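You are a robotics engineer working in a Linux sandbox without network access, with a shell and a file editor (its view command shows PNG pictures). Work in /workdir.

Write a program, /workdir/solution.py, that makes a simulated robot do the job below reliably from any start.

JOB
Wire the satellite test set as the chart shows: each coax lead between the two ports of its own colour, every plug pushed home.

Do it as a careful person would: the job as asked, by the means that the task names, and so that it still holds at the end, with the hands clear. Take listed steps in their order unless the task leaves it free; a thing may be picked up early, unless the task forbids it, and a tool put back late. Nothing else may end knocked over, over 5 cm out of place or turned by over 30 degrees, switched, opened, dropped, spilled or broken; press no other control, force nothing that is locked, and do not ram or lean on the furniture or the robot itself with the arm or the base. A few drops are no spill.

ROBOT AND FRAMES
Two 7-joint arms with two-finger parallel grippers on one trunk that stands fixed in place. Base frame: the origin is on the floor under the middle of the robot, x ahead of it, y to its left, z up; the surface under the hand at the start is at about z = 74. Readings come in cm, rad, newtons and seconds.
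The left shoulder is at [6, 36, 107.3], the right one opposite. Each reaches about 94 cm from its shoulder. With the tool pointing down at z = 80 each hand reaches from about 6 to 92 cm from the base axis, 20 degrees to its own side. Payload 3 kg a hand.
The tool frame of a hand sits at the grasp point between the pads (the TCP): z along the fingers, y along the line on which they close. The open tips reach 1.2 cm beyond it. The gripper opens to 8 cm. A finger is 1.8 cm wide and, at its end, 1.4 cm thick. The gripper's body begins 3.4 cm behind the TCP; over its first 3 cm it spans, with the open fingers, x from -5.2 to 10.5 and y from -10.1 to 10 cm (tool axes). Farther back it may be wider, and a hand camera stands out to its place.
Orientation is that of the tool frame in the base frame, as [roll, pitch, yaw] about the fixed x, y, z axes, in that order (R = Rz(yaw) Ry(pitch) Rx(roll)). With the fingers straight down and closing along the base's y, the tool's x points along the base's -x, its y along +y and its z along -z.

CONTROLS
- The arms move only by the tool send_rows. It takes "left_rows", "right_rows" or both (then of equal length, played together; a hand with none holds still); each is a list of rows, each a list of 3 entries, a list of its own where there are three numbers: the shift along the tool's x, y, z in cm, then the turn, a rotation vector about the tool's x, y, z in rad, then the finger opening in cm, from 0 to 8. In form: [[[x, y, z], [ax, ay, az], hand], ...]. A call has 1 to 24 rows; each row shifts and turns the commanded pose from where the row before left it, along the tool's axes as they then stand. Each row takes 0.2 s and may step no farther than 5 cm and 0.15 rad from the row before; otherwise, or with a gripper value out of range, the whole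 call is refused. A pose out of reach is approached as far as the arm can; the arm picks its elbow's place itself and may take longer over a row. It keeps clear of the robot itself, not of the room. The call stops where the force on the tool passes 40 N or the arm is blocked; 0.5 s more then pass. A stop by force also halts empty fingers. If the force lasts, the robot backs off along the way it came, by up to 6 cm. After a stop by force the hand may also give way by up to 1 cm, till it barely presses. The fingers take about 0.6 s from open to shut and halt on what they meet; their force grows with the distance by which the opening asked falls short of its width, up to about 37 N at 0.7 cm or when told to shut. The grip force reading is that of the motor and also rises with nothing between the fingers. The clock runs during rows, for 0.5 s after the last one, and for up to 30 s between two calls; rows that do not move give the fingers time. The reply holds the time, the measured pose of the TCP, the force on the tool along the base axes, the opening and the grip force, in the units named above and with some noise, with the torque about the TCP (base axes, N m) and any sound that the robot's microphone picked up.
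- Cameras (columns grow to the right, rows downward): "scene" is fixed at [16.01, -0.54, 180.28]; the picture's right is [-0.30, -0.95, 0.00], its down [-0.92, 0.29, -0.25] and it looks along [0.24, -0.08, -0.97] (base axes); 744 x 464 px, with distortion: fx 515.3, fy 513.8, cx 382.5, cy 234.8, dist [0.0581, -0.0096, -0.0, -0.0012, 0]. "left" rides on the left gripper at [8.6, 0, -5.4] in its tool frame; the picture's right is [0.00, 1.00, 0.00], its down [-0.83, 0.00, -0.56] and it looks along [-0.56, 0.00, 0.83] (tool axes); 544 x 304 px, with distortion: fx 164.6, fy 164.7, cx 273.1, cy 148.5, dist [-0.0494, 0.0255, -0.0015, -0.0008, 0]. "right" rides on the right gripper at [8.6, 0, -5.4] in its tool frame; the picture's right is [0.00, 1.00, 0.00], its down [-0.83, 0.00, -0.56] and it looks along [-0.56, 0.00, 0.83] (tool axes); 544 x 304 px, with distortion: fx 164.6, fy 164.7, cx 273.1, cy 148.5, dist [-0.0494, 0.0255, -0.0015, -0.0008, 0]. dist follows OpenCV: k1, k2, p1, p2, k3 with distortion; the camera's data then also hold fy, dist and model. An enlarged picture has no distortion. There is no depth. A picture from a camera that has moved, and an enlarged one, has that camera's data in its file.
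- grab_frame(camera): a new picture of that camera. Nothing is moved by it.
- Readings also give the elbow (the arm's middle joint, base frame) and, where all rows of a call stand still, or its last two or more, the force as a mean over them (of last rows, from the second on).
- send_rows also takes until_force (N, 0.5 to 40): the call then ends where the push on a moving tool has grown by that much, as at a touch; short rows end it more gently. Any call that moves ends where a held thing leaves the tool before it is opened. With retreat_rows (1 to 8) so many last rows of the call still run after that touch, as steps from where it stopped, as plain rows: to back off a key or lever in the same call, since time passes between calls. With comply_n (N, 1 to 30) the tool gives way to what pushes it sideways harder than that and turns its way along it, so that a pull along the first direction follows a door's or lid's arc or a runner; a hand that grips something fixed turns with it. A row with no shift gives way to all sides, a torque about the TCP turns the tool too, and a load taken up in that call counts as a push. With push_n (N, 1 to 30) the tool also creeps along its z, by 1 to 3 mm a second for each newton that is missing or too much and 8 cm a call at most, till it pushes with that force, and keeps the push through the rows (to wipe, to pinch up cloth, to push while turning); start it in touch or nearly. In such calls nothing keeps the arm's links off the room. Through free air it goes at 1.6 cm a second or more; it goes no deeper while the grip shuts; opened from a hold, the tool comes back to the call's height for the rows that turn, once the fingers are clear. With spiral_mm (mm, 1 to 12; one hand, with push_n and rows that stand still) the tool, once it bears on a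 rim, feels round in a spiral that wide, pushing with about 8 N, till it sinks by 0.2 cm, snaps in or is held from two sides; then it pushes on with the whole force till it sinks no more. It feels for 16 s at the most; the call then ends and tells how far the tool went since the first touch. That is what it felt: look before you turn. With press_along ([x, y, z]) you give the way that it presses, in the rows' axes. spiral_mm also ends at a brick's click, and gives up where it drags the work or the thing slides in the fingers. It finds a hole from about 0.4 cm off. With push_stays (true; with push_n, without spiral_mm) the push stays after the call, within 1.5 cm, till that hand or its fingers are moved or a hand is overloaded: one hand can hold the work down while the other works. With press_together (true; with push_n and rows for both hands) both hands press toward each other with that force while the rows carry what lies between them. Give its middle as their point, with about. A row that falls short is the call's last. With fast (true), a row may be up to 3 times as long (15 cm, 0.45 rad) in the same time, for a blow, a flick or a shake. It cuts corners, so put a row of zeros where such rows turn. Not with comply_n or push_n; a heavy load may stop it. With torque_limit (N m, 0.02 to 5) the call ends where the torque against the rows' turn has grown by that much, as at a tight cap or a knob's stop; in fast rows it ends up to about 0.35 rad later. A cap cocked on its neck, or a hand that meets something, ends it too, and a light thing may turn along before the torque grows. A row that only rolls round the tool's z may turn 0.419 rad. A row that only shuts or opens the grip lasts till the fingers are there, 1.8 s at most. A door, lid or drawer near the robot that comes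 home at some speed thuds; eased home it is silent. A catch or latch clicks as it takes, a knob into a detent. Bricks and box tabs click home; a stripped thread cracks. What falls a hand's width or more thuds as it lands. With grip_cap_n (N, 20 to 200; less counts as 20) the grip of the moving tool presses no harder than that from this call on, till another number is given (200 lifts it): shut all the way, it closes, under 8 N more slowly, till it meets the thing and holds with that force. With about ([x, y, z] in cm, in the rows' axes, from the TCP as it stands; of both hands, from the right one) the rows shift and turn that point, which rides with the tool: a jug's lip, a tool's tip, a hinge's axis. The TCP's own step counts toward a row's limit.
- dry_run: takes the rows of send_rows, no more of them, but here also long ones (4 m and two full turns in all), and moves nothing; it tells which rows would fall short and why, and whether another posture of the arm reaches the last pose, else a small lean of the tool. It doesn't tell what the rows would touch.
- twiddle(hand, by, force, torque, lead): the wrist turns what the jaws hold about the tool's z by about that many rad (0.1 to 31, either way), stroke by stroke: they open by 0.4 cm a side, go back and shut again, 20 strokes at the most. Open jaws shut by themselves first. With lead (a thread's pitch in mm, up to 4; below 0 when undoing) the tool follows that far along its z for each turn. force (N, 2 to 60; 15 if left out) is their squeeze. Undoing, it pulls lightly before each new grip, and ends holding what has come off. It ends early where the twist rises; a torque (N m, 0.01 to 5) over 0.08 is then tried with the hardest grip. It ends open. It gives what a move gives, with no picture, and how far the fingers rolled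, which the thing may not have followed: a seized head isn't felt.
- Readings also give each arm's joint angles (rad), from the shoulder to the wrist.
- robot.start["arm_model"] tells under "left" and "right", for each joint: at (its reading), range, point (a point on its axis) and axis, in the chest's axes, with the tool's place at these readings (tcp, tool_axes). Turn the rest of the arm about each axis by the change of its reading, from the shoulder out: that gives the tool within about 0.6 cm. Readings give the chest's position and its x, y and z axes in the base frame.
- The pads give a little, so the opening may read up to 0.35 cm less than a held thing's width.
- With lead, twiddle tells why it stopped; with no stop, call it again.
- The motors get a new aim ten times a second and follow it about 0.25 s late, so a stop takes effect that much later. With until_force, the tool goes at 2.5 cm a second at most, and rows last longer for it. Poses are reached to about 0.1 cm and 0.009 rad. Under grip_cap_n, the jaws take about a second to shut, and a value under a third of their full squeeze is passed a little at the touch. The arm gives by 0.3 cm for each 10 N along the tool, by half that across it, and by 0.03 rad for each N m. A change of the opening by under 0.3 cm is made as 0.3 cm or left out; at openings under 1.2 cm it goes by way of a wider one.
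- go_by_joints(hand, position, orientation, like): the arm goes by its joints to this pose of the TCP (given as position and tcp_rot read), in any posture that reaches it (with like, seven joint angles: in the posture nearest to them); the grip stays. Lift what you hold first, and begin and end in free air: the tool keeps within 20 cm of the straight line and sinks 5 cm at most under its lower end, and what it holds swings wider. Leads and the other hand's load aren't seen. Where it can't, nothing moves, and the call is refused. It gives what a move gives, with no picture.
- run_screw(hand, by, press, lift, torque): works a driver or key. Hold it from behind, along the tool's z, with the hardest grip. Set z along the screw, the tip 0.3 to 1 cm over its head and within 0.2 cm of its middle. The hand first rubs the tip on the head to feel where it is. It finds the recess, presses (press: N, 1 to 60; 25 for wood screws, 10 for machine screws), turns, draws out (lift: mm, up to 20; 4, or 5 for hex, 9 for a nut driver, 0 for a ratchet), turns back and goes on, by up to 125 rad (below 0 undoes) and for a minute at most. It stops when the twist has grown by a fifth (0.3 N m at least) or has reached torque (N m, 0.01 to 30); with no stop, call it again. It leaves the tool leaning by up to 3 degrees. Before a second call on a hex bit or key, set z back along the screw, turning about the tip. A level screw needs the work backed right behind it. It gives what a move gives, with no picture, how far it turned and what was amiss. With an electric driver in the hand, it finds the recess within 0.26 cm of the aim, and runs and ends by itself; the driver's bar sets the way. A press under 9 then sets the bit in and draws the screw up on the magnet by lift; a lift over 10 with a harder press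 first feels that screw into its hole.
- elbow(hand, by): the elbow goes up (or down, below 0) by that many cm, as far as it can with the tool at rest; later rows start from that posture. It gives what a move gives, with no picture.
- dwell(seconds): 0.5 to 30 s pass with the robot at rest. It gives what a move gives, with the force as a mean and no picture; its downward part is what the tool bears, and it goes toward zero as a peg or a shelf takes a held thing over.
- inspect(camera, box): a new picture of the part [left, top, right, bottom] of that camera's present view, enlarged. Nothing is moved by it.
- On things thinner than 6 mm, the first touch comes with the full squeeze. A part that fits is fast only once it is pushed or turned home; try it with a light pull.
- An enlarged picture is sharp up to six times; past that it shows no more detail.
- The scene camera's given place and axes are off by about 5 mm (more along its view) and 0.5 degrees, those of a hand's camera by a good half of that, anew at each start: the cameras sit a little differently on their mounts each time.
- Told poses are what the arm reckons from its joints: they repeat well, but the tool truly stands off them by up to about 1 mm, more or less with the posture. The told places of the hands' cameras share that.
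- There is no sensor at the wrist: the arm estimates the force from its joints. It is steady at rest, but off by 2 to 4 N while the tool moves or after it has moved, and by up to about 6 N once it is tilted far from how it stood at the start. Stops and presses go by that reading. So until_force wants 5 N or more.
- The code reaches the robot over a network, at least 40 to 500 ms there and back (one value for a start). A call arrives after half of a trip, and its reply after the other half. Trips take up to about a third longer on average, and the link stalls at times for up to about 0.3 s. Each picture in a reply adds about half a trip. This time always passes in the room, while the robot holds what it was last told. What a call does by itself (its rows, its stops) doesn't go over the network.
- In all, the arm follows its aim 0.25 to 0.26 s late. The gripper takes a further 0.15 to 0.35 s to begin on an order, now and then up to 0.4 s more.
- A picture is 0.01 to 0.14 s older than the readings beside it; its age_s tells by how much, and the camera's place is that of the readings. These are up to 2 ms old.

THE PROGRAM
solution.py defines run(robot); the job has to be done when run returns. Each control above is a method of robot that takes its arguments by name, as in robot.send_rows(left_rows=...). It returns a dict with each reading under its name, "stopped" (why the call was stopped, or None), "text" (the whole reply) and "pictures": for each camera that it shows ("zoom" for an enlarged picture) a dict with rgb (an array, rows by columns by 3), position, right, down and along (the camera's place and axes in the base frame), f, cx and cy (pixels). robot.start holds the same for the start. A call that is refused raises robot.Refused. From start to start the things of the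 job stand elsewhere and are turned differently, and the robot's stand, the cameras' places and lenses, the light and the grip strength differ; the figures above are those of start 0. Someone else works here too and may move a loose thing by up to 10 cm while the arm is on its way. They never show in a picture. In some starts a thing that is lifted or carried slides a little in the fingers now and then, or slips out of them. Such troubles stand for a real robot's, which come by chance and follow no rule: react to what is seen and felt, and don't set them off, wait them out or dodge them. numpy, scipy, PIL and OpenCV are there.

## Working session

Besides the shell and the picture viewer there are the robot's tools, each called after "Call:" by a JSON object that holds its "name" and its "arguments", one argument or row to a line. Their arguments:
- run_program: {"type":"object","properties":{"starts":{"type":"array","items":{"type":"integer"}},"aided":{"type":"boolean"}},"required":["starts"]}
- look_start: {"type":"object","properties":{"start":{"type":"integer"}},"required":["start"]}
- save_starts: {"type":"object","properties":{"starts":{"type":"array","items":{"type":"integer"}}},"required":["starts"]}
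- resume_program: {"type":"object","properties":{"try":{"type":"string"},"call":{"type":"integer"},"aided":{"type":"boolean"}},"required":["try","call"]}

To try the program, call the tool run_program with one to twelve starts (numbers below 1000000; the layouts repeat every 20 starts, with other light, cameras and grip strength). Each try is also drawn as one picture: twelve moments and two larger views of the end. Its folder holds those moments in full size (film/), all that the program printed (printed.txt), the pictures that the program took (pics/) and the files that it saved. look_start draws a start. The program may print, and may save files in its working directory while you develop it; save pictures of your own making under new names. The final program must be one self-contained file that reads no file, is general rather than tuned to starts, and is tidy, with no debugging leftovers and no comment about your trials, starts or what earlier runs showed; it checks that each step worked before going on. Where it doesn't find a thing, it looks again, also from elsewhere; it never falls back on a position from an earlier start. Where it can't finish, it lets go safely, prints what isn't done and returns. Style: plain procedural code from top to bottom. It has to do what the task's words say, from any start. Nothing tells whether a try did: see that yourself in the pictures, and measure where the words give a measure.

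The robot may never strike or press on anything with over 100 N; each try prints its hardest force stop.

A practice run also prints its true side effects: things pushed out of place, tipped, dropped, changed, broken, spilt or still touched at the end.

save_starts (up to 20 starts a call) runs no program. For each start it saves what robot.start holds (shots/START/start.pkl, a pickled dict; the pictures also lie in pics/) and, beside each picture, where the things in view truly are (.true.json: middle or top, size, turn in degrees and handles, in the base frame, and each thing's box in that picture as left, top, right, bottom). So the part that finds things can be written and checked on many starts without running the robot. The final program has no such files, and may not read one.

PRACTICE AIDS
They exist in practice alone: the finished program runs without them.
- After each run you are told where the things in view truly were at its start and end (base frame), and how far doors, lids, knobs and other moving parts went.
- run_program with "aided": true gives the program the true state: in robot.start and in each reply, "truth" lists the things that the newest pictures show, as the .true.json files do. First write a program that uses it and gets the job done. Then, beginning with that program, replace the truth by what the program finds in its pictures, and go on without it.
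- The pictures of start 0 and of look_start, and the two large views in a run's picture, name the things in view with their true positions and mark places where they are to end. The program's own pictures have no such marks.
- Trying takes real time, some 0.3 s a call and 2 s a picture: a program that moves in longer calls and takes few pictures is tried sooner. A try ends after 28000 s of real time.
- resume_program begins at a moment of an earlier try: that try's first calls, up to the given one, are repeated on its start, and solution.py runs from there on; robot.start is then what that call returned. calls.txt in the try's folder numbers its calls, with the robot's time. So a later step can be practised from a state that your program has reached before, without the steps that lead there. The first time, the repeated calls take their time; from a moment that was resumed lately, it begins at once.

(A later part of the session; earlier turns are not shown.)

View /workdir/v/m.png

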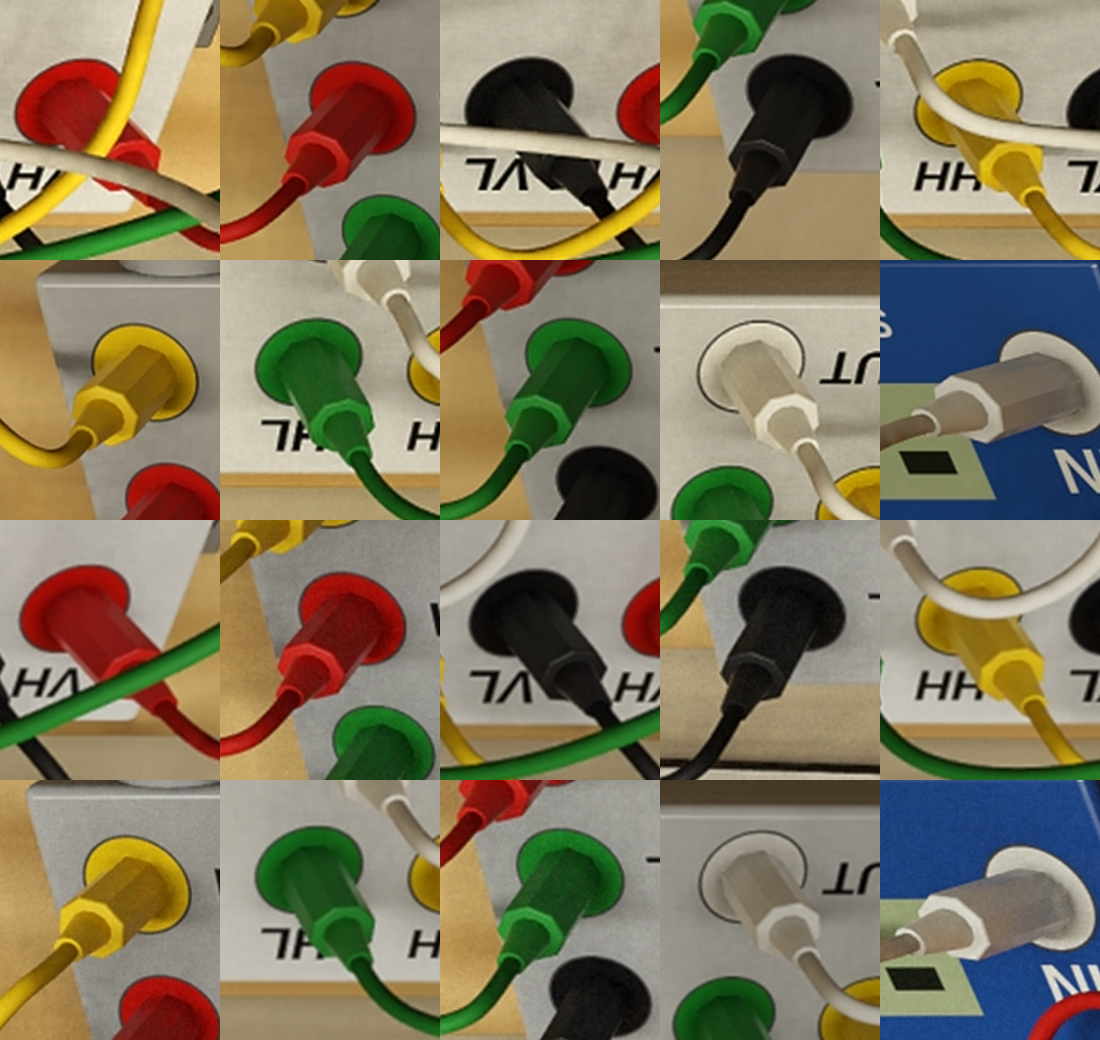

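```bash
cd /workdir && cat mk.sh && wc -l src/*.py && cat src/a_head.py src/c_arm.py
```

```text
#!/bin/bash
cd /workdir; cat src/a_head.py src/b_vision.py src/c_arm.py src/d_task.py > clean.py; cat clean.py src/z_debug.py $@ > solution.py; python -c "import solution"
  113 src/a_head.py
  337 src/b_vision.py
  291 src/c_arm.py
  504 src/d_task.py
  123 src/z_debug.py
 1368 total
"""Wires the satellite test set: each coax lead between the two ports of its own colour.

One hand picks a plug off the table and lifts it till the lead hangs free, the other hand takes the
hanging plug, and then each hand measures its plug and its port and pushes the plug home.
Lengths are in cm; angles are in degrees where they are written as numbers.
"""
import cv2
import numpy as np
from scipy.optimize import linear_sum_assignment
from scipy.spatial.transform import Rotation

HANDS = ('left', 'right')
OTHER = {'left': 'right', 'right': 'left'}
UP = np.array([0.0, 0.0, 1.0])
TABLE = 74.0

# The test set in the board's own frame: boxes as (lower corner, upper corner), and the ports of each device.
BOARD_BOXES = [((-13.3, -18.8, 70), (13.3, 18.8, 75.2)), ((-4.6, 9.0, 70), (10.7, 15.6, 80.2)),
               ((-10.9, 9.3, 70), (-4.6, 15.3, 81.3)), ((1.9, -15.3, 70), (10.9, 0.5, 77.7)),
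               ((-10.9, -13.7, 70), (-4.0, 0.7, 78.1))]
CONVERTER_PORTS = [(x, 11.25, 80.2) for x in (-2.33, 1.27, 4.87, 8.47)]
SWITCH_PORTS = [(7.8, y, 77.7) for y in (-2.15, -5.75, -9.35, -12.95)]
METER_PORT, OUT_PORT = (-8.0, -1.55, 78.1), (3.8, -12.95, 77.7)
PORTS = np.array(CONVERTER_PORTS + SWITCH_PORTS + [METER_PORT, OUT_PORT])
PORT_CIRCLES = [(0.516, 0), (0.57, 0), (1.205, -0.05), (1.26, -0.05)]      # radius and height: hole, rim, ring, outline

# The bench in the board's frame: the corners of its top, and the boxes that the walls and the far corner take up.
BENCH = np.array([(-22.5, -64.0), (48.0, 59.0)])
ROOM_BOXES = [((-200, 59, 0), (200, 200, 300)), ((48, -200, 0), (200, 200, 300)), ((33, 37, 0), (60, 60, 88))]

# The chart in its own frame, from the middle of its foot: its lean, and how far up its face each colour is drawn.
CHART_LEAN = 28.0
CHART_ROWS = {'yellow': 7.9, 'red': 12.1, 'green': 16.3, 'black': 20.5}

# A plug, measured from its shoulder (where the metal barrel leaves the body) toward its tip.
BARREL, BODY, BOOT = 1.1, 2.43, 1.14
FLAT = 0.693
LEAD_SPAN = 32.0        # the two ends of a lead are kept within this distance
OVER_LEADS = 100.0      # a height that clears the arches of the wired leads

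state = {}


def unit(v):
    return v / np.linalg.norm(v, axis=-1, keepdims=True)


def dot(a, b):
    return (a * b).sum(-1)


def heading(azimuth):
    a = np.radians(azimuth)
    return np.stack([np.cos(a), np.sin(a), np.zeros_like(a)], -1)


def azimuth_of(v):
    return np.degrees(np.arctan2(v[1], v[0]))


def placed(points, place):
    """Base-frame places of points of a thing that stands at (x, y, yaw); place may be a batch."""
    place = np.asarray(place, float)[..., None, :]
    c, s = np.cos(np.radians(place[..., 2])), np.sin(np.radians(place[..., 2]))
    x, y, z = np.moveaxis(np.asarray(points, float), -1, 0)
    return np.stack([place[..., 0] + c * x - s * y, place[..., 1] + s * x + c * y, z + 0 * c], -1)


def local(points, place):
    """Base-frame points in the frame of a thing that stands at (x, y, yaw)."""
    return (points - [place[0], place[1], 0]) @ np.column_stack([heading(place[2]), heading(place[2] + 90), UP])


def on_board(x, y, z):
    return placed([(x, y, z)], state['board'])[0]


def box_distance(points, low, high):
    beyond = np.maximum(np.array(low) - points, points - np.array(high))
    return np.linalg.norm(np.maximum(beyond, 0), axis=-1) + np.minimum(beyond.max(-1), 0)


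def clearance(points):
    """The distance of each point from the test set, the plugs in it, the chart and the walls."""
    by_board, by_chart = local(points, state['board']), local(points, state['chart'])
    lean = np.radians(CHART_LEAN)
    off_face = (by_chart[..., 2] - TABLE) * np.sin(lean) - by_chart[..., 0] * np.cos(lean)
    gaps = [box_distance(by_board, *box) for box in BOARD_BOXES + ROOM_BOXES]
    gaps += [box_distance(points, port - 0.7, port + [0.7, 0.7, BODY + BOOT]) for port in state['home'].values()]
    gaps.append(np.maximum(off_face, box_distance(by_chart, (0, -21, 0), (19.3, 21, 100.5))) - 0.5)
    return np.min(gaps, 0)


def grid(*axes):
    return np.stack(np.meshgrid(*axes, indexing='ij'), -1).reshape(-1, len(axes))


def maximise(score, start, spread, rounds=10, count=150):
    """Cross-entropy search for the best-scoring parameters near start; returns them and their score."""
    rng = np.random.default_rng(0)
    best, spread = np.array(start, float), np.array(spread, float)
    mean, shape, best_score = best, np.eye(len(best)), -np.inf
    for _ in range(rounds):
        steps = rng.standard_normal((count, len(best))) @ shape.T
        tries = np.vstack([mean + steps * spread, best])
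        scores = score(tries)
        best, best_score = tries[scores.argmax()], scores.max()
        elite = steps[np.argsort(-scores[:-1])[:count // 7]]
        mean = mean + elite.mean(0) * spread
        shape = np.linalg.cholesky(0.8 * elite.T @ elite / len(elite) + 0.2 * shape @ shape.T)
    return best, best_score


# ---------------------------------------------------------------- the arms and the room they have

SHOULDER = np.array([6.0, -36.0, 107.3])
UPPER_ARM, ELBOW_OFFSET, FOREARM, WRIST_OFFSET, TOOL_LENGTH = 31.6, 8.25, 38.4, 8.8, 20.7
JOINT_RANGE = np.array([[-2.86, 2.86], [-1.72, 1.72], [-2.86, 2.86], [0.11, 3.03], [-2.86, 2.86], [-0.57, 3.12], [-3.64, 2.07]])
LINK_RADII = np.array([7.5, 7.5, 7.5, 7.5, 7.0, 7.0, 6.5, 6.0, 6.0, 6.0, 6.0, 5.5])

# The gripper in its tool frame: corners of the palm, of the block on its back and of the camera; and balls round them.
HAND_POINTS = np.vstack([grid([-2, 2], np.linspace(-10.1, 10.1, 11), [-3.45, -9.5]), grid([-5.2], [-1.6, 1.6], [-4.5, -8.1]),
                         [(x, y, z) for x, z in ((9.1, -4.8), (9.85, -5.8), (10.6, -6.8), (8.8, -8.1), (7.2, -6.1), (5, -9))
                          for y in (-1.25, 1.25)]])
HAND_BALLS = np.array([(0, y, -6.3) for y in (-7.5, -3.7, 0, 3.7, 7.5)] + [(8.9, 0, -6.4), (0, 0, -0.8)])
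BALL_RADII = np.r_[LINK_RADII, [3.8] * 5, 2.3, 3.0]


def pose(hand):
    readings = state['readings']
    return np.array(readings[hand + '_position'], float), Rotation.from_euler('xyz', readings[hand + '_tcp_rot']).as_matrix()


def joints(hand):
    return np.array(state['readings'][hand + '_joint angles'], float)


def opening(hand):
    return state['readings'][hand + '_gripper_width']


def leaning(azimuth, tilt):
    """The tool's axes with its camera side toward azimuth and the hand leant that way by tilt from upright."""
    h, c, s = heading(azimuth), np.cos(np.radians(tilt)), np.sin(np.radians(tilt))
    x, z = c * h - s * UP, -c * UP - s * h
    return np.column_stack([x, np.cross(z, x), z])


def turn_onto(a, b):
    """The smallest rotation that takes direction a to direction b."""
    return Rotation.align_vectors([b], [a])[0].as_matrix()


def turned(a, b, angle):
    c, s = np.cos(angle)[..., None], np.sin(angle)[..., None]
    return c * a + s * b, c * b - s * a


def mirror(hand):
    return np.array([1.0, -1.0 if hand == 'left' else 1.0, 1.0])


def chain(hand, q):
    """For rows of joint angles: the tool's places and axes, and the middles of the balls that cover the arm."""
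    q = np.atleast_2d(q)
    ex, ey, ez = [np.tile(e, (len(q), 1)) for e in np.eye(3)]
    n1, a2 = turned(ex, ey, q[:, 0])
    a3, n2 = turned(ez, n1, q[:, 1])
    n3, a4 = turned(n2, a2, q[:, 2])
    a5, n5 = turned(a3, n3, q[:, 3])
    m5, a6 = turned(n5, a4, q[:, 4])
    z, x6 = turned(a5, m5, q[:, 5])
    x, y = turned(x6, a6, q[:, 6])
    top = SHOULDER + UPPER_ARM * a3
    elbow = top + ELBOW_OFFSET * n3
    root = elbow - ELBOW_OFFSET * n5
    wrist = root + FOREARM * a5
    flange = wrist - WRIST_OFFSET * x6
    m = mirror(hand)
    p, R = (flange + TOOL_LENGTH * z) * m, np.stack([x * m, y * m * m[1], z * m], -1)
    links = np.stack([top, (top + SHOULDER) / 2, elbow + 4 * a4, elbow - 4 * a4, root, root + 12 * a5, root + 24 * a5 + 3 * a6,
                      wrist - 8 * a5 + 6 * a6, wrist + 7.5 * a6, wrist, flange - 2 * z, flange + 6 * z], 1) * m
    return p, R, np.concatenate([links, p[:, None] + HAND_BALLS @ R.transpose(0, 2, 1)], 1)


def postures(hand, p, R):
    """Joint angles, sampled over the last joint's range, that put the tool at this pose."""
    m = mirror(hand)
    x, y, z = R[:, 0] * m, R[:, 1] * m * m[1], R[:, 2] * m
    q7 = np.linspace(*JOINT_RANGE[6], 240)
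    x6, a6 = turned(x, y, -q7)
    span = p * m - TOOL_LENGTH * z + WRIST_OFFSET * x6 - SHOULDER
    l1, l2 = np.hypot(UPPER_ARM, ELBOW_OFFSET), np.hypot(FOREARM, ELBOW_OFFSET)
    found = []
    with np.errstate(invalid='ignore', divide='ignore'):
        q4 = (np.arctan(ELBOW_OFFSET / UPPER_ARM) + np.arctan(ELBOW_OFFSET / FOREARM)
              + np.arccos((dot(span, span) - l1 ** 2 - l2 ** 2) / (2 * l1 * l2)))
        along = UPPER_ARM * np.cos(q4) + ELBOW_OFFSET * np.sin(q4) + FOREARM
        across = ELBOW_OFFSET * np.cos(q4) - UPPER_ARM * np.sin(q4) - ELBOW_OFFSET
        dz, dx = span @ z, dot(span, x6)
        for flip in (1, -1):
            q6 = (np.arctan2(-dx, dz) + flip * np.arccos(along / np.hypot(dx, dz)) + 1) % (2 * np.pi) - 1
            a5, m5 = turned(z, x6, -q6)
            n5 = (span - along[:, None] * a5) / across[:, None]
            a4 = np.cross(a5, n5)
            a3, n3 = turned(a5, n5, -q4)
            q5 = np.arctan2(dot(m5, a4), dot(m5, n5))
            for lean in (1, -1):
                q1 = np.arctan2(lean * a3[:, 1], lean * a3[:, 0])
                a2 = np.column_stack([-np.sin(q1), np.cos(q1), 0 * q1])
                q3 = np.arctan2(dot(a2, n3), dot(a2, a4))
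                found.append(np.column_stack([q1, lean * np.arccos(a3[:, 2]), q3, q4, q5, q6, q7]))
        q = np.vstack(found)
        return q[((q > JOINT_RANGE[:, 0]) & (q < JOINT_RANGE[:, 1])).all(1)]


def shortfall(gaps, wanted):
    """A cost that starts where the least of the gaps falls under what is wanted and turns steep at a touch."""
    least = gaps.reshape(len(gaps), -1).min(1)
    return np.maximum(0, 1 - least / wanted) ** 2 * 2 + np.maximum(0, -least) * 30


def crowding(hand, q, other=None):
    """The cost of how near each posture brings the arm to things, to the trunk and to the other arm in its posture."""
    p, R, balls = chain(hand, q)
    links = balls[:, :len(LINK_RADII)]
    cost = shortfall(clearance(p[:, None] + HAND_POINTS @ R.transpose(0, 2, 1)), 2.0)
    cost += shortfall(np.minimum(clearance(links), links[..., 2] - TABLE) - LINK_RADII, 4.0)
    cost += shortfall(box_distance(balls[:, 5:], (-30, -45, 0), (15, 45, 118)) - BALL_RADII[5:], 3.0)
    if other is not None:
        gaps = np.linalg.norm(balls[:, :, None] - chain(OTHER[hand], other)[2][0], axis=-1)
        cost += shortfall(gaps - BALL_RADII[:, None] - BALL_RADII - 1.0, 4.0)
    return cost


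def strain(q):
    """The cost of each posture for being near the joints' ends, twisted or stretched."""
    room = np.minimum(q - JOINT_RANGE[:, 0], JOINT_RANGE[:, 1] - q)
    return (12 * (np.maximum(0, 0.4 - room) ** 2).sum(1) + 0.1 * (q[:, 2] ** 2 + q[:, 4] ** 2)
            + 5 * np.maximum(0, 0.8 - q[:, 3]) ** 2)


def easy_postures(hand, p, R, near, other, count):
    """The easiest few postures for this pose, if wanted close to another one, and their costs."""
    q = postures(hand, p, R)
    q = q[::1 + len(q) // 120]
    if not len(q):
        return q, np.zeros(0)
    cost = strain(q) + crowding(hand, q, other) + (0 if near is None else 0.2 * ((q - near) ** 2).sum(1))
    order = np.argsort(cost)[:count]
    return q[order], cost[order]


def best_posture(hand, p, R, near=None, other=None):
    q, cost = easy_postures(hand, p, R, near, other, 1)
    return (q[0], cost[0]) if len(q) else (None, np.inf)


def tether(hand):
    """Where the other end of the lead in this hand is fast, if it is."""
    if not state['grip'][hand]:
        return None
    return pose(OTHER[hand])[0] if state['grip'][OTHER[hand]] else state['home'].get((state['lead'], OTHER[hand]))


def way_risk(hand, starts, ends):
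    """The cost of the worst place on each straight way between postures."""
    way = (starts + np.linspace(0.1, 1, 10)[:, None, None] * (ends - starts)).reshape(-1, 7)
    places = chain(hand, way)[0]
    risk = crowding(hand, way, joints(OTHER[hand])) + shortfall(np.minimum(clearance(places), places[:, 2] - TABLE), 4.0)
    if tether(hand) is not None:
        risk += shortfall(LEAD_SPAN - np.linalg.norm(places - tether(hand), axis=1), 2.0)
    return risk.reshape(10, -1).max(0)


def plan_way(hand, p, R, near):
    """Postures that lead to this pose: just the last one, or one more where the straight way is not clear."""
    start = joints(hand)
    ends, cost = easy_postures(hand, p, R, start if near is None else near, joints(OTHER[hand]), 12)
    if not len(ends):
        raise Setback(f'the {hand} hand cannot reach {p.round(1)}')
    risk = way_risk(hand, start, ends)
    i = (cost + risk).argmin()
    way, least = [ends[i]], risk[i]
    if least > 2:
        scatter = state['chance'].standard_normal((150, 7)) * np.linspace(0.1, 0.6, 150)[:, None]
        vias = np.clip((start + ends[i]) / 2 + scatter, JOINT_RANGE[:, 0] + 0.2, JOINT_RANGE[:, 1] - 0.2)
        risk = np.maximum(way_risk(hand, start, vias), way_risk(hand, vias, ends[i])) + 0.5 + (scatter ** 2).sum(1)
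        risk += np.maximum(0, OVER_LEADS - chain(hand, vias)[0][:, 2])
        if risk.min() < least:
            way, least = [vias[risk.argmin()], ends[i]], risk.min()
    if least > 30:
        raise Setback(f'the {hand} hand has no clear way to {p.round(1)}')
    return way


# ---------------------------------------------------------------- moving and looking

class Setback(Exception):
    """A step did not work out; the job goes on from what the hands then hold."""
    hand = None         # the hand that has to let go of its plug first


class BadGrip(Setback):
    def __init__(self, hand):
        super().__init__(f'the plug in the {hand} hand could not be pushed home')
        self.hand = hand


def take_readings(reply):
    state['readings'].update(reply)
    if 'pop' in str(reply.get('heard')):
        state['pops'] += 1
    return reply


def move_hands(robot, goals, step=4.5, **limits):
    """Moves the tools together along straight lines to their goals, given for each hand as (place, axes)."""
    ways = {}
    for hand, (p, R) in goals.items():
        p0, R0 = pose(hand)
        ways[hand] = (p - p0) @ R0, Rotation.from_matrix(R0.T @ R).as_rotvec()
    count = int(np.ceil(max(max(np.linalg.norm(shift) / step, np.linalg.norm(turn) / 0.14, 1) for shift, turn in ways.values())))
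    for first in range(0, count, 24):
        rows = {hand + '_rows': [[(shift @ Rotation.from_rotvec(turn * i / count).as_matrix() / count).tolist(),
                                  (turn / count).tolist(), state['width'][hand]] for i in range(first, min(first + 24, count))]
                for hand, (shift, turn) in ways.items()}
        reply = take_readings(robot.send_rows(**rows, **limits))
        if reply['stopped']:
            break
    return reply


def move(robot, hand, p=None, R=None, width=None, step=4.5, **limits):
    """Moves one tool along a straight line; what is not given stays as it is."""
    if width is not None:
        state['width'][hand] = float(width)
    return move_hands(robot, {hand: (pose(hand)[0] if p is None else p, pose(hand)[1] if R is None else R)}, step, **limits)


def reach(robot, hand, p, R=None, width=None, step=4.5):
    """A straight move through free air that has to arrive."""
    reply = move(robot, hand, p, R, width, step)
    if np.linalg.norm(pose(hand)[0] - p) > 0.6:
        raise Setback(f"the {hand} hand was held up ({reply['stopped']})")


def swing(robot, hand, q, splits=2):
    """Goes straight to a posture by the joints, in shorter legs if the robot refuses the whole way."""
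    p, R, _ = chain(hand, q)
    try:
        reply = take_readings(robot.go_by_joints(hand=hand, position=p[0].tolist(), like=q.tolist(),
                                                 orientation=Rotation.from_matrix(R[0]).as_euler('xyz').tolist()))
    except robot.Refused as refusal:
        if not splits:
            raise Setback(f'the {hand} arm did not move ({refusal})')
        swing(robot, hand, (joints(hand) + q) / 2, splits - 1)
        return swing(robot, hand, q, splits - 1)
    if np.linalg.norm(pose(hand)[0] - p[0]) > 1.0:
        raise Setback(f"the {hand} arm was held up ({reply['stopped']})")


def travel(robot, hand, p, R, near=None):
    """Takes the tool to a pose by its joints, in a posture that is easy there and has a clear way."""
    for q in plan_way(hand, p, R, near):
        swing(robot, hand, q)


def as_shot(hand, picture):
    """A picture of a hand's camera with its data as arrays and its place corrected."""
    shot = {key: np.array(value) if isinstance(value, (list, tuple)) else value for key, value in picture.items()}
    shot['position'] = shot['position'] + pose(hand)[1] @ state['offset'][hand]
    return shot


def camera_now(hand):
    p, R = pose(hand)
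    mount = state['mount'][hand]
    return dict(mount, position=p + R @ mount['position'], **{key: R @ mount[key] for key in ('right', 'down', 'along')})


def look(robot, hand):
    return as_shot(hand, robot.grab_frame(camera=hand)['pictures'][hand])


def look_closely(robot, hand, middle, radius):
    """An enlarged picture that covers a ball of this radius."""
    camera = camera_now(hand)
    height, width = camera['rgb'].shape[:2]
    pixels = project(camera, middle + radius * np.vstack([np.eye(3), -np.eye(3)]) @ [camera[k] for k in ('right', 'down', 'along')])
    size = np.array([width, height]) * np.clip((np.ptp(pixels, axis=0) / [width, height]).max(), 1 / 6, 1)
    low = np.clip((pixels.min(0) + pixels.max(0) - size) / 2, 0, [width, height] - size)
    return as_shot(hand, robot.inspect(camera=hand, box=[int(v) for v in (*low, *(low + size))])['pictures']['zoom'])


def calibrate(robot):
    for hand in HANDS:
        state['offset'][hand] = np.zeros(3)
        state['offset'][hand] = camera_offset(as_shot(hand, robot.start['pictures'][hand]), hand)
        shot, (p, R) = as_shot(hand, robot.start['pictures'][hand]), pose(hand)
        state['mount'][hand] = dict(shot, position=(shot['position'] - p) @ R,
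                                    **{key: shot[key] @ R for key in ('right', 'down', 'along')})
```

```bash
cd /workdir && cat src/d_task.py
```

```text
# ---------------------------------------------------------------- the steps of the job

HANG_HEIGHT = 131.0     # of the hand that holds a hanging lead
HANG_DROP = 32.0        # from that hand down to the free plug
PICK_TILT, TAKE_TILT = -50.0, 45.0
PICK_HOVER = 7.0        # of the hand over a lying plug while it looks at it
HOVER = 6.0             # of a plug's shoulder over its port while both are measured
AIM_AHEAD = 0.17        # a held plug looks this much nearer to the camera than it is
SIDE = {'left': 1, 'right': -1}
EASY_LEAN = {'left': 120.0, 'right': 225.0}
LEANS = {'left': np.arange(70, 201, 5.0), 'right': np.arange(160, 291, 5.0)}


def nominal_grip(angle, behind, beside):
    """A held plug in tool axes: its shoulder and axis, for a tool that leans by angle when the plug points down."""
    R = leaning(0.0, angle)
    return np.array([-beside, 0, -behind]) @ R, -UP @ R


PICK_GRIP = nominal_grip(90 + PICK_TILT, 2.0, 0.85)
TAKE_GRIP = nominal_grip(TAKE_TILT, 2.05, 0.75)


def grip_angle(grip):
    return np.degrees(np.arctan2(grip[1][0], grip[1][2]))


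def grip_is_good(grip, slack):
    """Whether the plug lies deep enough between the pads for a push, and stands far enough out of them to go home."""
    beside, _, behind = -leaning(0.0, grip_angle(grip)) @ grip[0]
    return abs(grip_angle(grip) - 43) < 14 + 30 * slack and behind > 1.6 - slack and beside < 1.3 + slack


def over_port(port, grip, lean, height):
    """The tool's pose that holds the plug upright with its shoulder this high over the port."""
    R = leaning(lean, grip_angle(grip))
    R = turn_onto(R @ grip[1], -UP) @ R
    return port + height * UP - R @ grip[0], R


def plan_insertion(hand, port, grip, near=None):
    """The side to which the hand best leans at this port, the arm's posture there and the cost."""
    plans = []
    for lean in LEANS[hand]:
        p, R = over_port(port, grip, lean, 0)
        if clearance(p + HAND_POINTS @ R.T).min() > 0:
            q, cost = best_posture(hand, p, R, near)
            plans.append((lean, q, cost + ((lean - EASY_LEAN[hand]) / 40) ** 2))
    return min(plans, key=lambda plan: plan[2], default=(EASY_LEAN[hand], None, np.inf))


def holds_plug(hand):
    return 1.1 < opening(hand) < 1.6


def holds_lead(hand):
    return state['grip'][hand] is not None and 0.15 < opening(hand) < 1.6


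def check_grips():
    for hand in HANDS:
        if state['grip'][hand] and not holds_lead(hand):
            raise Setback(f'the lead slipped out of the {hand} hand')


def park_place(hand, shift=(0, 0)):
    return on_board(-7 + shift[0], SIDE[hand] * (27 + shift[1]), 106)


def park(robot, hand, shift=(0, 0)):
    """Takes the hand to where it is out of the way and sees its side of the table."""
    if np.linalg.norm(pose(hand)[0] - park_place(hand, shift)) > 1.5:
        travel(robot, hand, park_place(hand, shift), leaning(180.0, -5))


def survey(robot):
    """Finds the board and the chart; returns the ports of each colour."""
    for x, left_y, right_y in ((46, 22, -20), (40, 36, -4), (55, 8, -32)):
        for hand, y in (('right', right_y), ('left', left_y))[::1 if right_y < -10 else -1]:
            travel(robot, hand, np.array([x, y, 106.0]), leaning(180.0, -5))
        shots = [look(robot, hand) for hand in HANDS]
        board, quality = locate_board(shots)
        if quality > 0.25:
            state['board'], state['chart'] = board, locate_chart(shots, board)[0]
            return pair_ports(shots, board)
    raise Setback('the test set was not found')


def distinct(fits, least, apart):
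    """Those of the fits that score well enough and do not lie on a better one, best first."""
    kept = []
    for fit in sorted(fits, key=lambda fit: -fit[2]):
        if fit[2] > least and all(np.linalg.norm(fit[0] - k[0] - BODY / 2 * (fit[1] - k[1])) > apart for k in kept):
            kept.append(fit)
    return kept


def failed_picks(shoulder):
    """The tilts with which picking a plug at this place has failed."""
    return [tilt for place, tilt in state['failed picks'] if np.linalg.norm(place - shoulder) < 1.2]


def plug_sightings(robot, colour, raised):
    """Looks closely at the likeliest spots on the table or the test set; yields the plugs seen at each, best first."""
    hints = []
    for hand in HANDS:
        middle, reach = (on_board(0, 0, TABLE), 19) if raised else (on_board(6, SIDE[hand] * 29, TABLE), 30)
        shot = look_closely(robot, hand, middle, 14) if raised else look(robot, hand)
        hints += [(*fit, hand) for fit in lying_plugs(shot, colour, resting_places(shot, middle, reach, raised), 3)]
    for shoulder, _, _, hand in distinct(hints, 0.2, 6.0)[:3]:
        close = look_closely(robot, hand, shoulder, 7.0)
        fits = lying_plugs(close, colour, resting_places(close, shoulder, 7, raised), 4)
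        yield distinct([(p, axis, quality - 0.06 * len(failed_picks(p))) for p, axis, quality in fits], 0.27, 1.5)


def find_loose_plugs(robot, colour):
    """Looks for the lead's plugs from one place after another, till one is certain or at least likely."""
    likely = []
    for shift in ((0, 0), (8, -9), (-5, 8)):
        for hand in HANDS:
            park(robot, hand, shift)
        for raised in (False, True):
            for plugs in plug_sightings(robot, colour, raised):
                if plugs and plugs[0][2] > 0.4:
                    return plugs
                likely += plugs
        if distinct(likely, 0.33, 1.5):
            break
    if not likely:
        raise Setback('no plug of it was found')
    return distinct(likely, 0, 1.5)


def pick_pose(shoulder, axis, tilt, turn):
    """The tool's pose at a lying plug, with the hand leant by tilt and turned off the plug's line by turn."""
    R = leaning(azimuth_of(axis) + turn, tilt)
    if tilt == PICK_TILT:
        return shoulder - 1.5 * axis + 1.5 * heading(azimuth_of(axis) + turn) - R @ PICK_GRIP[0], R
    lowest = 0.9 * abs(R[2, 0]) + 1.2 * abs(R[2, 2])
    return shoulder - BODY / 2 * axis + (lowest + 0.1 - FLAT) * UP, R


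def plan_pick(plugs):
    """Which plug to pick, with which hand and how. Only a pick at PICK_TILT holds it so that it can be plugged in."""
    ways = [(PICK_TILT, turn, 0) for turn in (0, -12, 12, -24, 24)]
    ways += [(tilt, flip + turn, 8) for tilt in (-20, 0) for flip in (0, 180) for turn in (0, -24, 24)]
    options = []
    for shoulder, axis, quality in plugs:
        neighbour = min([np.linalg.norm(np.cross(other[0] - shoulder, axis)) for other in plugs
                         if 0 < np.linalg.norm(other[0] - shoulder) < 6], default=9)
        for tilt, turn, cost in ways:
            skew = abs((turn + 90) % 180 - 90)
            width = np.clip(neighbour - 1.6, 2.0, 2.8) + skew / 30
            cost += skew / 30 + 5 * failed_picks(shoulder).count(tilt) + 25 * max(0, 0.55 - quality)
            cost += 5 * max(0, width / 2 + 2.2 + skew / 40 - neighbour)
            p, R = pick_pose(shoulder, axis, tilt, turn)
            least = cost + shortfall(clearance(p + HAND_POINTS @ R.T)[None], 2.0)[0]
            for hand in HANDS:
                across = 0.2 * max(0, -SIDE[hand] * local(shoulder, state['board'])[1])
                options.append((least + across, cost + across, hand, shoulder, axis, tilt, turn, width))
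    best_cost, best = 30, None
    for least, cost, hand, shoulder, axis, tilt, turn, width in sorted(options, key=lambda option: option[0]):
        if least < best_cost:
            p, R = pick_pose(shoulder, axis, tilt, turn)
            q, effort = best_posture(hand, p, R, other=joints(OTHER[hand]))
            effort += best_posture(hand, p + PICK_HOVER * UP, R, q)[1]
            if cost + effort < best_cost:
                best_cost, best = cost + effort, (hand, shoulder, axis, tilt, turn, width, q)
    if best is None:
        raise Setback('its plugs lie where no hand can get at them')
    return best


def pick(robot, colour):
    """Picks one of the lead's plugs up from where it lies."""
    hand, shoulder, axis, tilt, turn, width, q = plan_pick(find_loose_plugs(robot, colour))
    state['failed picks'].append((shoulder, tilt))
    p, R = pick_pose(shoulder, axis, tilt, turn)
    travel(robot, hand, p + PICK_HOVER * UP, R, q)
    middle = shoulder - BODY / 2 * axis
    close = look_closely(robot, hand, middle, 4.0)
    steps = np.arange(-1.5, 1.6, 0.25)
    fits = [fit for fit in lying_plugs(close, colour, middle + grid(steps, steps, [0]), 2) if fit[1] @ axis > 0.9]
    if not fits or fits[0][2] < 0.25:
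        raise Setback('the plug is no longer where it was seen')
    shoulder, axis, _ = fits[0]
    p, R = pick_pose(shoulder, axis, tilt, turn)
    reach(robot, hand, p + 2 * UP, R, width)
    move(robot, hand, p, R, step=0.5, until_force=9)
    if pose(hand)[0][2] - p[2] > 0.6:
        raise Setback('the fingers came down on something')
    move(robot, hand, width=0)
    if not holds_plug(hand):
        raise Setback('the fingers missed the plug')
    axis = heading(azimuth_of(axis) + turn - 180 * round(turn / 180))
    state['grip'][hand] = PICK_GRIP if tilt == PICK_TILT else (BODY / 2 * axis @ R, axis @ R)
    state['failed picks'].pop()
    move(robot, hand, p + PICK_HOVER * UP, R)
    check_grips()


def hang_pose(spot, lean):
    """The holding hand's pose that lets the free plug hang at this spot."""
    return spot + HANG_DROP * UP + 4 * heading(lean), leaning(lean, 90 + PICK_TILT)


def plan_hang(holder, plans):
    """Where the lead is to hang, over the bare table beside the test set, and each hand's lean and posture there."""
    taker = OTHER[holder]
    options = []
    for x, y in grid([-6, 0], [25, 30]):
        spot = on_board(x, SIDE[holder] * y, HANG_HEIGHT - HANG_DROP)
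        takes = [(lean, *best_posture(taker, *over_port(spot, TAKE_GRIP, lean, 0), plans[taker][1]))
                 for lean in EASY_LEAN[taker] + np.array([-10, 5, 20]) * SIDE[holder]]
        take = min(takes, key=lambda plan: plan[2])
        for turn in (0, 20, 40):
            lean = EASY_LEAN[holder] + turn * SIDE[holder]
            q, cost = best_posture(holder, *hang_pose(spot, lean), plans[holder][1], take[1])
            options.append((cost + take[2] + turn / 30 - y / 5, spot, {holder: (lean, q), taker: take[:2]}))
    return min(options, key=lambda option: option[0])[1:]


def wait(robot, seconds):
    take_readings(robot.dwell(seconds=seconds))
    check_grips()


def lift_to_hang(robot, holder, spot, lean, q):
    """Lifts the lead clear of everything and lets its free plug hang at the spot."""
    p, R = pose(holder)
    if p[2] < HANG_HEIGHT - 10:
        travel(robot, holder, (0.7 * p + 0.3 * spot) * [1, 1, 0] + (HANG_HEIGHT - 6) * UP, R)
        check_grips()
    travel(robot, holder, *hang_pose(spot, lean), q)
    check_grips()


def viewpoint(middle, lean, distance, above):
    """The taking hand's pose for a look at a hanging plug."""
    p, R = over_port(middle, TAKE_GRIP, lean, above - BODY / 2)
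    return p + distance * heading(lean), R


def find_hanging_plug(robot, hand, spot, lean, q):
    """Looks for the hanging plug from one place after another; returns its middle and the lean that showed it."""
    for radius, turn, above in ((5, 0, -3), (7, 0, -3), (9, 15, -5), (9, -15, 4)):
        p, R = viewpoint(spot, lean + turn, 11, above)
        if np.linalg.norm(p - pose(hand)[0]) > 1:
            travel(robot, hand, p, R, q)
        wait(robot, 5)
        middle, _, quality = hanging_plug(look_closely(robot, hand, spot, radius + 2.5), spot, radius)
        if quality > 0.55 and np.linalg.norm(middle - spot) < radius + 2:
            return middle, lean + turn
    raise Setback('the hanging plug was not seen')


def triangulate_hanging_plug(robot, hand, middle, lean):
    """The middle and axis of the hanging plug, from a look from above and one from below that agree."""
    for _ in range(5):
        sightings = []
        for above in (3.0, -2.5):
            reach(robot, hand, *viewpoint(middle, lean, 5, above))
            check_grips()
            shot = look_closely(robot, hand, middle, 5.0)
            seen, axis, quality = hanging_plug(shot, middle, 2.5)
            if quality > 0.55:
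                middle = seen
                sightings.append((seen, axis, unit(seen - shot['position'])))
        if len(sightings) == 2:
            seen, axes, rays = map(np.array, zip(*sightings))
            weights = np.eye(3) - 0.995 * rays[:, :, None] * rays[:, None]
            middle = np.linalg.solve(weights.sum(0), np.einsum('nij,nj->i', weights, seen))
            if np.linalg.norm(np.cross(seen - middle, rays), axis=1).max() < 0.12:
                return middle, unit(axes.sum(0))
    raise Setback('the hanging plug did not come to rest')


def take_hanging_plug(robot, holder, plans):
    """Lifts the lead till it hangs free, and takes its lower plug with the other hand."""
    taker = OTHER[holder]
    spot, ways = plan_hang(holder, plans)
    lift_to_hang(robot, holder, spot, *ways[holder])
    move(robot, taker, width=6)
    middle, lean = find_hanging_plug(robot, taker, spot + BODY / 2 * UP, *ways[taker])
    middle, axis = triangulate_hanging_plug(robot, taker, middle, lean)
    R = turn_onto(-UP, axis) @ leaning(lean, TAKE_TILT)
    reach(robot, taker, middle + BODY / 2 * axis - R @ TAKE_GRIP[0], R, 4, step=1.0)
    move(robot, taker, width=0)
    if not holds_plug(taker):
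        raise Setback('the fingers missed the hanging plug')
    state['grip'][taker] = TAKE_GRIP


def carry_to_ports(robot, ports, plans):
    """Carries the lead in both hands to over its ports, so that the right hand can go down to its port."""
    places = {'right': ports['right'], 'left': ports['right'] + 16 * unit((ports['left'] - ports['right']) * [1, 1, 0])}
    move_hands(robot, {hand: over_port(places[hand], TAKE_GRIP, plans[hand][0], 21) for hand in HANDS}, step=3.0)
    check_grips()


def fit_held_plug(shot, colour, shoulder, axis, closing):
    """The pose of a plug that has been seen or taken at this pose between fingers that close along closing."""
    normal = np.cross(axis, closing)
    tries = grid(np.arange(-1.5, 1.6, 0.1), np.arange(-0.9, 1, 0.3), np.radians(np.arange(-24, 25, 8.0)), [0, 22.5])
    axes = np.cos(tries[:, 2:3]) * axis + np.sin(tries[:, 2:3]) * normal
    shoulders = shoulder + tries[:, :2] @ [axis, normal] + 1.6 * (axes - axis)
    scores = edge_score(shot, shoulders, axes, tries[:, 3], 3.0, True) + 0.4 * tint_score(shot, colour, shoulders, axes, 3.0, True)
    i = (scores - 0.2 * tries[:, 2] ** 2).argmax()
    return refine_plug(shot, colour, shoulders[i], axes[i], normal, [0.1, 0.06, 0.3, 1.5, 7], True)


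def measure_grip(robot, hand, colour, slack):
    """Fits the held plug in the hand's own picture; returns its shoulder and axis in tool axes."""
    if not holds_plug(hand) or not grip_is_good(state['grip'][hand], 0.4):
        raise BadGrip(hand)
    p, R = pose(hand)
    shoulder, axis = p + R @ state['grip'][hand][0], R @ state['grip'][hand][1]
    shot = look_closely(robot, hand, shoulder - 1.35 * axis, 2.9)
    shoulder, axis, quality = fit_held_plug(shot, colour, shoulder, axis, R[:, 1])
    grip = (shoulder - p) @ R, axis @ R
    if quality < 0.25 or not grip_is_good(grip, slack):
        raise BadGrip(hand)
    state['grip'][hand] = grip
    return grip


def shoulder_of(hand):
    p, R = pose(hand)
    return p + R @ state['grip'][hand][0]


def push_home(robot, hand, port, lean):
    """Lowers the plug onto the port and pushes; tells how that went: 'home', 'missed' or 'stuck'."""
    grip = state['grip'][hand]
    move(robot, hand, *over_port(port, grip, lean, BARREL + 0.4))
    check_grips()
    reply = move(robot, hand, *over_port(port, grip, lean, -1.2), step=0.2, until_force=26)
    if 'snap' in str(reply.get('heard')):
        return 'home'
    return 'missed' if shoulder_of(hand)[2] - port[2] > BARREL - 0.3 else 'stuck'


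def insert(robot, hand, colour, port):
    """Measures the plug and its port, and pushes the plug home."""
    for misses in ([(0, 0), (0.18, 0), (-0.18, 0)], [(0, 0), (0, 0.15), (0, -0.15)], [(0, 0), (0.36, 0), (-0.36, 0)]):
        lean, q, cost = plan_insertion(hand, port, state['grip'][hand], joints(hand))
        if cost > 20:
            raise BadGrip(hand)
        travel(robot, hand, *over_port(port, state['grip'][hand], lean, HOVER), q)
        check_grips()
        found, quality = locate_port(look_closely(robot, hand, port, 2.0), port)
        if quality < 0.2:
            raise Setback('its port is hidden')
        before = state['grip'][hand]
        if abs(grip_angle(measure_grip(robot, hand, colour, 0.3)) - grip_angle(before)) > 6:
            continue
        for ahead, aside in misses:
            result = push_home(robot, hand, found + (AIM_AHEAD + ahead) * heading(lean) + aside * heading(lean + 90), lean)
            if result != 'missed':
                break
        if result == 'home':
            state['home'][colour, hand] = np.r_[shoulder_of(hand)[:2], found[2]]
            return
        move(robot, hand, pose(hand)[0] + 4 * UP)
        check_grips()
    raise BadGrip(hand)


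def let_go(robot, hand):
    """Opens the fingers and draws the hand back and up."""
    move(robot, hand, width=max(2.4, opening(hand)))
    state['grip'][hand] = None
    p, R = pose(hand)
    move(robot, hand, p - 3.5 * R[:, 2], step=1.5)
    move(robot, hand, p - 6 * R[:, 2] + np.clip(100 - p[2], 0, 12) * UP)


def unplug(robot, hand, colour):
    """Takes a plug out of its port again, so that the lead's other end can be lifted by it."""
    port = state['home'].pop((colour, hand))
    lean, q, _ = plan_insertion(hand, port, PICK_GRIP)
    p, R = over_port(port, PICK_GRIP, lean, 0)
    state['home'][colour, hand] = port
    travel(robot, hand, p - 6 * R[:, 2] + 8 * UP, R, q)
    reach(robot, hand, p - 3.5 * R[:, 2], R, 2.5)
    move(robot, hand, p, R, step=0.5, until_force=10)
    move(robot, hand, width=0)
    if not holds_plug(hand):
        raise Setback('the fingers missed the plug that was to come out again')
    del state['home'][colour, hand]
    state['grip'][hand] = PICK_GRIP
    move(robot, hand, p + 3 * UP, R, step=0.4)
    move(robot, hand, p + 14 * UP, R)
    check_grips()


def carry_on(robot, colour, ports):
    """Wires one lead, from whatever state it is in."""
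    grips, home = state['grip'], [hand for hand in HANDS if (colour, hand) in state['home']]
    if len(home) == 1 and not any(grips.values()):
        unplug(robot, home.pop(), colour)
    if not home:
        plans = {hand: plan_insertion(hand, ports[hand], TAKE_GRIP) for hand in HANDS}
        if not any(grips.values()):
            pick(robot, colour)
        if not all(grips.values()):
            take_hanging_plug(robot, 'left' if grips['left'] else 'right', plans)
        carry_to_ports(robot, ports, plans)
        for hand in HANDS:
            measure_grip(robot, hand, colour, 0)
    for hand in ('right', 'left'):
        if grips[hand]:
            insert(robot, hand, colour, ports[hand])
            let_go(robot, hand)
            park(robot, hand)


def regroup(robot, release):
    """After a setback: the hand named by release lets go of its plug, and the empty hands go out of the way."""
    empty = [hand for hand in HANDS if not holds_lead(hand)]
    if release and release not in empty:
        if not empty:
            move_hands(robot, {hand: (pose(hand)[0] + (118 - pose(hand)[0][2]) * UP, pose(hand)[1]) for hand in HANDS})
        empty.append(release)
    for hand in empty:
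        state['grip'][hand] = None
        if np.linalg.norm(pose(hand)[0] - park_place(hand)) > 1.5:
            let_go(robot, hand)
    for hand in empty:
        park(robot, hand)


def lay_down(robot, hand):
    """Lowers the lead that this hand alone holds, and lets go of it."""
    if tether(hand) is None:
        spot = on_board(-6, SIDE[hand] * 30, HANG_HEIGHT - HANG_DROP)
        lift_to_hang(robot, hand, spot, EASY_LEAN[hand], None)
        move(robot, hand, on_board(-6, SIDE[hand] * 38, TABLE + 12), step=2.0)
    move(robot, hand, pose(hand)[0] * [1, 1, 0] + (TABLE + 4) * UP, step=1.0, until_force=8)
    let_go(robot, hand)
    park(robot, hand)


def empty_hands(robot):
    """Puts down whatever is held and parks both hands."""
    try:
        regroup(robot, 'left' if all(map(holds_lead, HANDS)) else None)
        for hand in filter(holds_lead, HANDS):
            lay_down(robot, hand)
    except Setback:
        for hand in filter(holds_lead, HANDS):
            let_go(robot, hand)


def wire(robot, colour, ports):
    """Wires one lead; returns None, or why it could not be done."""
    state['lead'], trouble = colour, None
    for _ in range(5):
        try:
            if trouble:
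                regroup(robot, trouble.hand)
            return carry_on(robot, colour, ports)
        except Setback as setback:
            trouble = setback
    empty_hands(robot)
    return trouble


def check_ports(robot):
    """Looks at each port that has been given its plug, and strikes out those that stand open."""
    for (colour, hand), port in list(state['home'].items()):
        if locate_port(look_closely(robot, hand, port, 3.0), port)[1] > 9:
            del state['home'][colour, hand]


def work(robot, pairs):
    """Wires the leads, with further rounds for those that are left over; prints what is not done."""
    troubles = {}

    def unwired():
        return [colour for colour in pairs if any((colour, hand) not in state['home'] for hand in HANDS)]

    for _ in range(3):
        for colour in unwired():
            troubles[colour] = wire(robot, colour, pairs[colour])
        check_ports(robot)
        if not unwired():
            break
    for colour in unwired():
        print(f"The {colour} lead is not wired: {troubles.get(colour) or 'a plug came out again'}.")


def run(robot):
    state.clear()
    state.update({'readings': dict(robot.start), 'offset': {}, 'mount': {}, 'home': {}, 'failed picks': [], 'pops': 0,
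                  'grip': dict.fromkeys(HANDS), 'width': dict.fromkeys(HANDS, 8.0), 'chance': np.random.default_rng(1),
                  'board': np.array([150.0, 50, 0]), 'chart': np.array([300.0, 0, 0])})
    calibrate(robot)
    try:
        pairs = survey(robot)
    except Setback as setback:
        print(f'No lead is wired: {setback}.')
        return
    work(robot, pairs)
```

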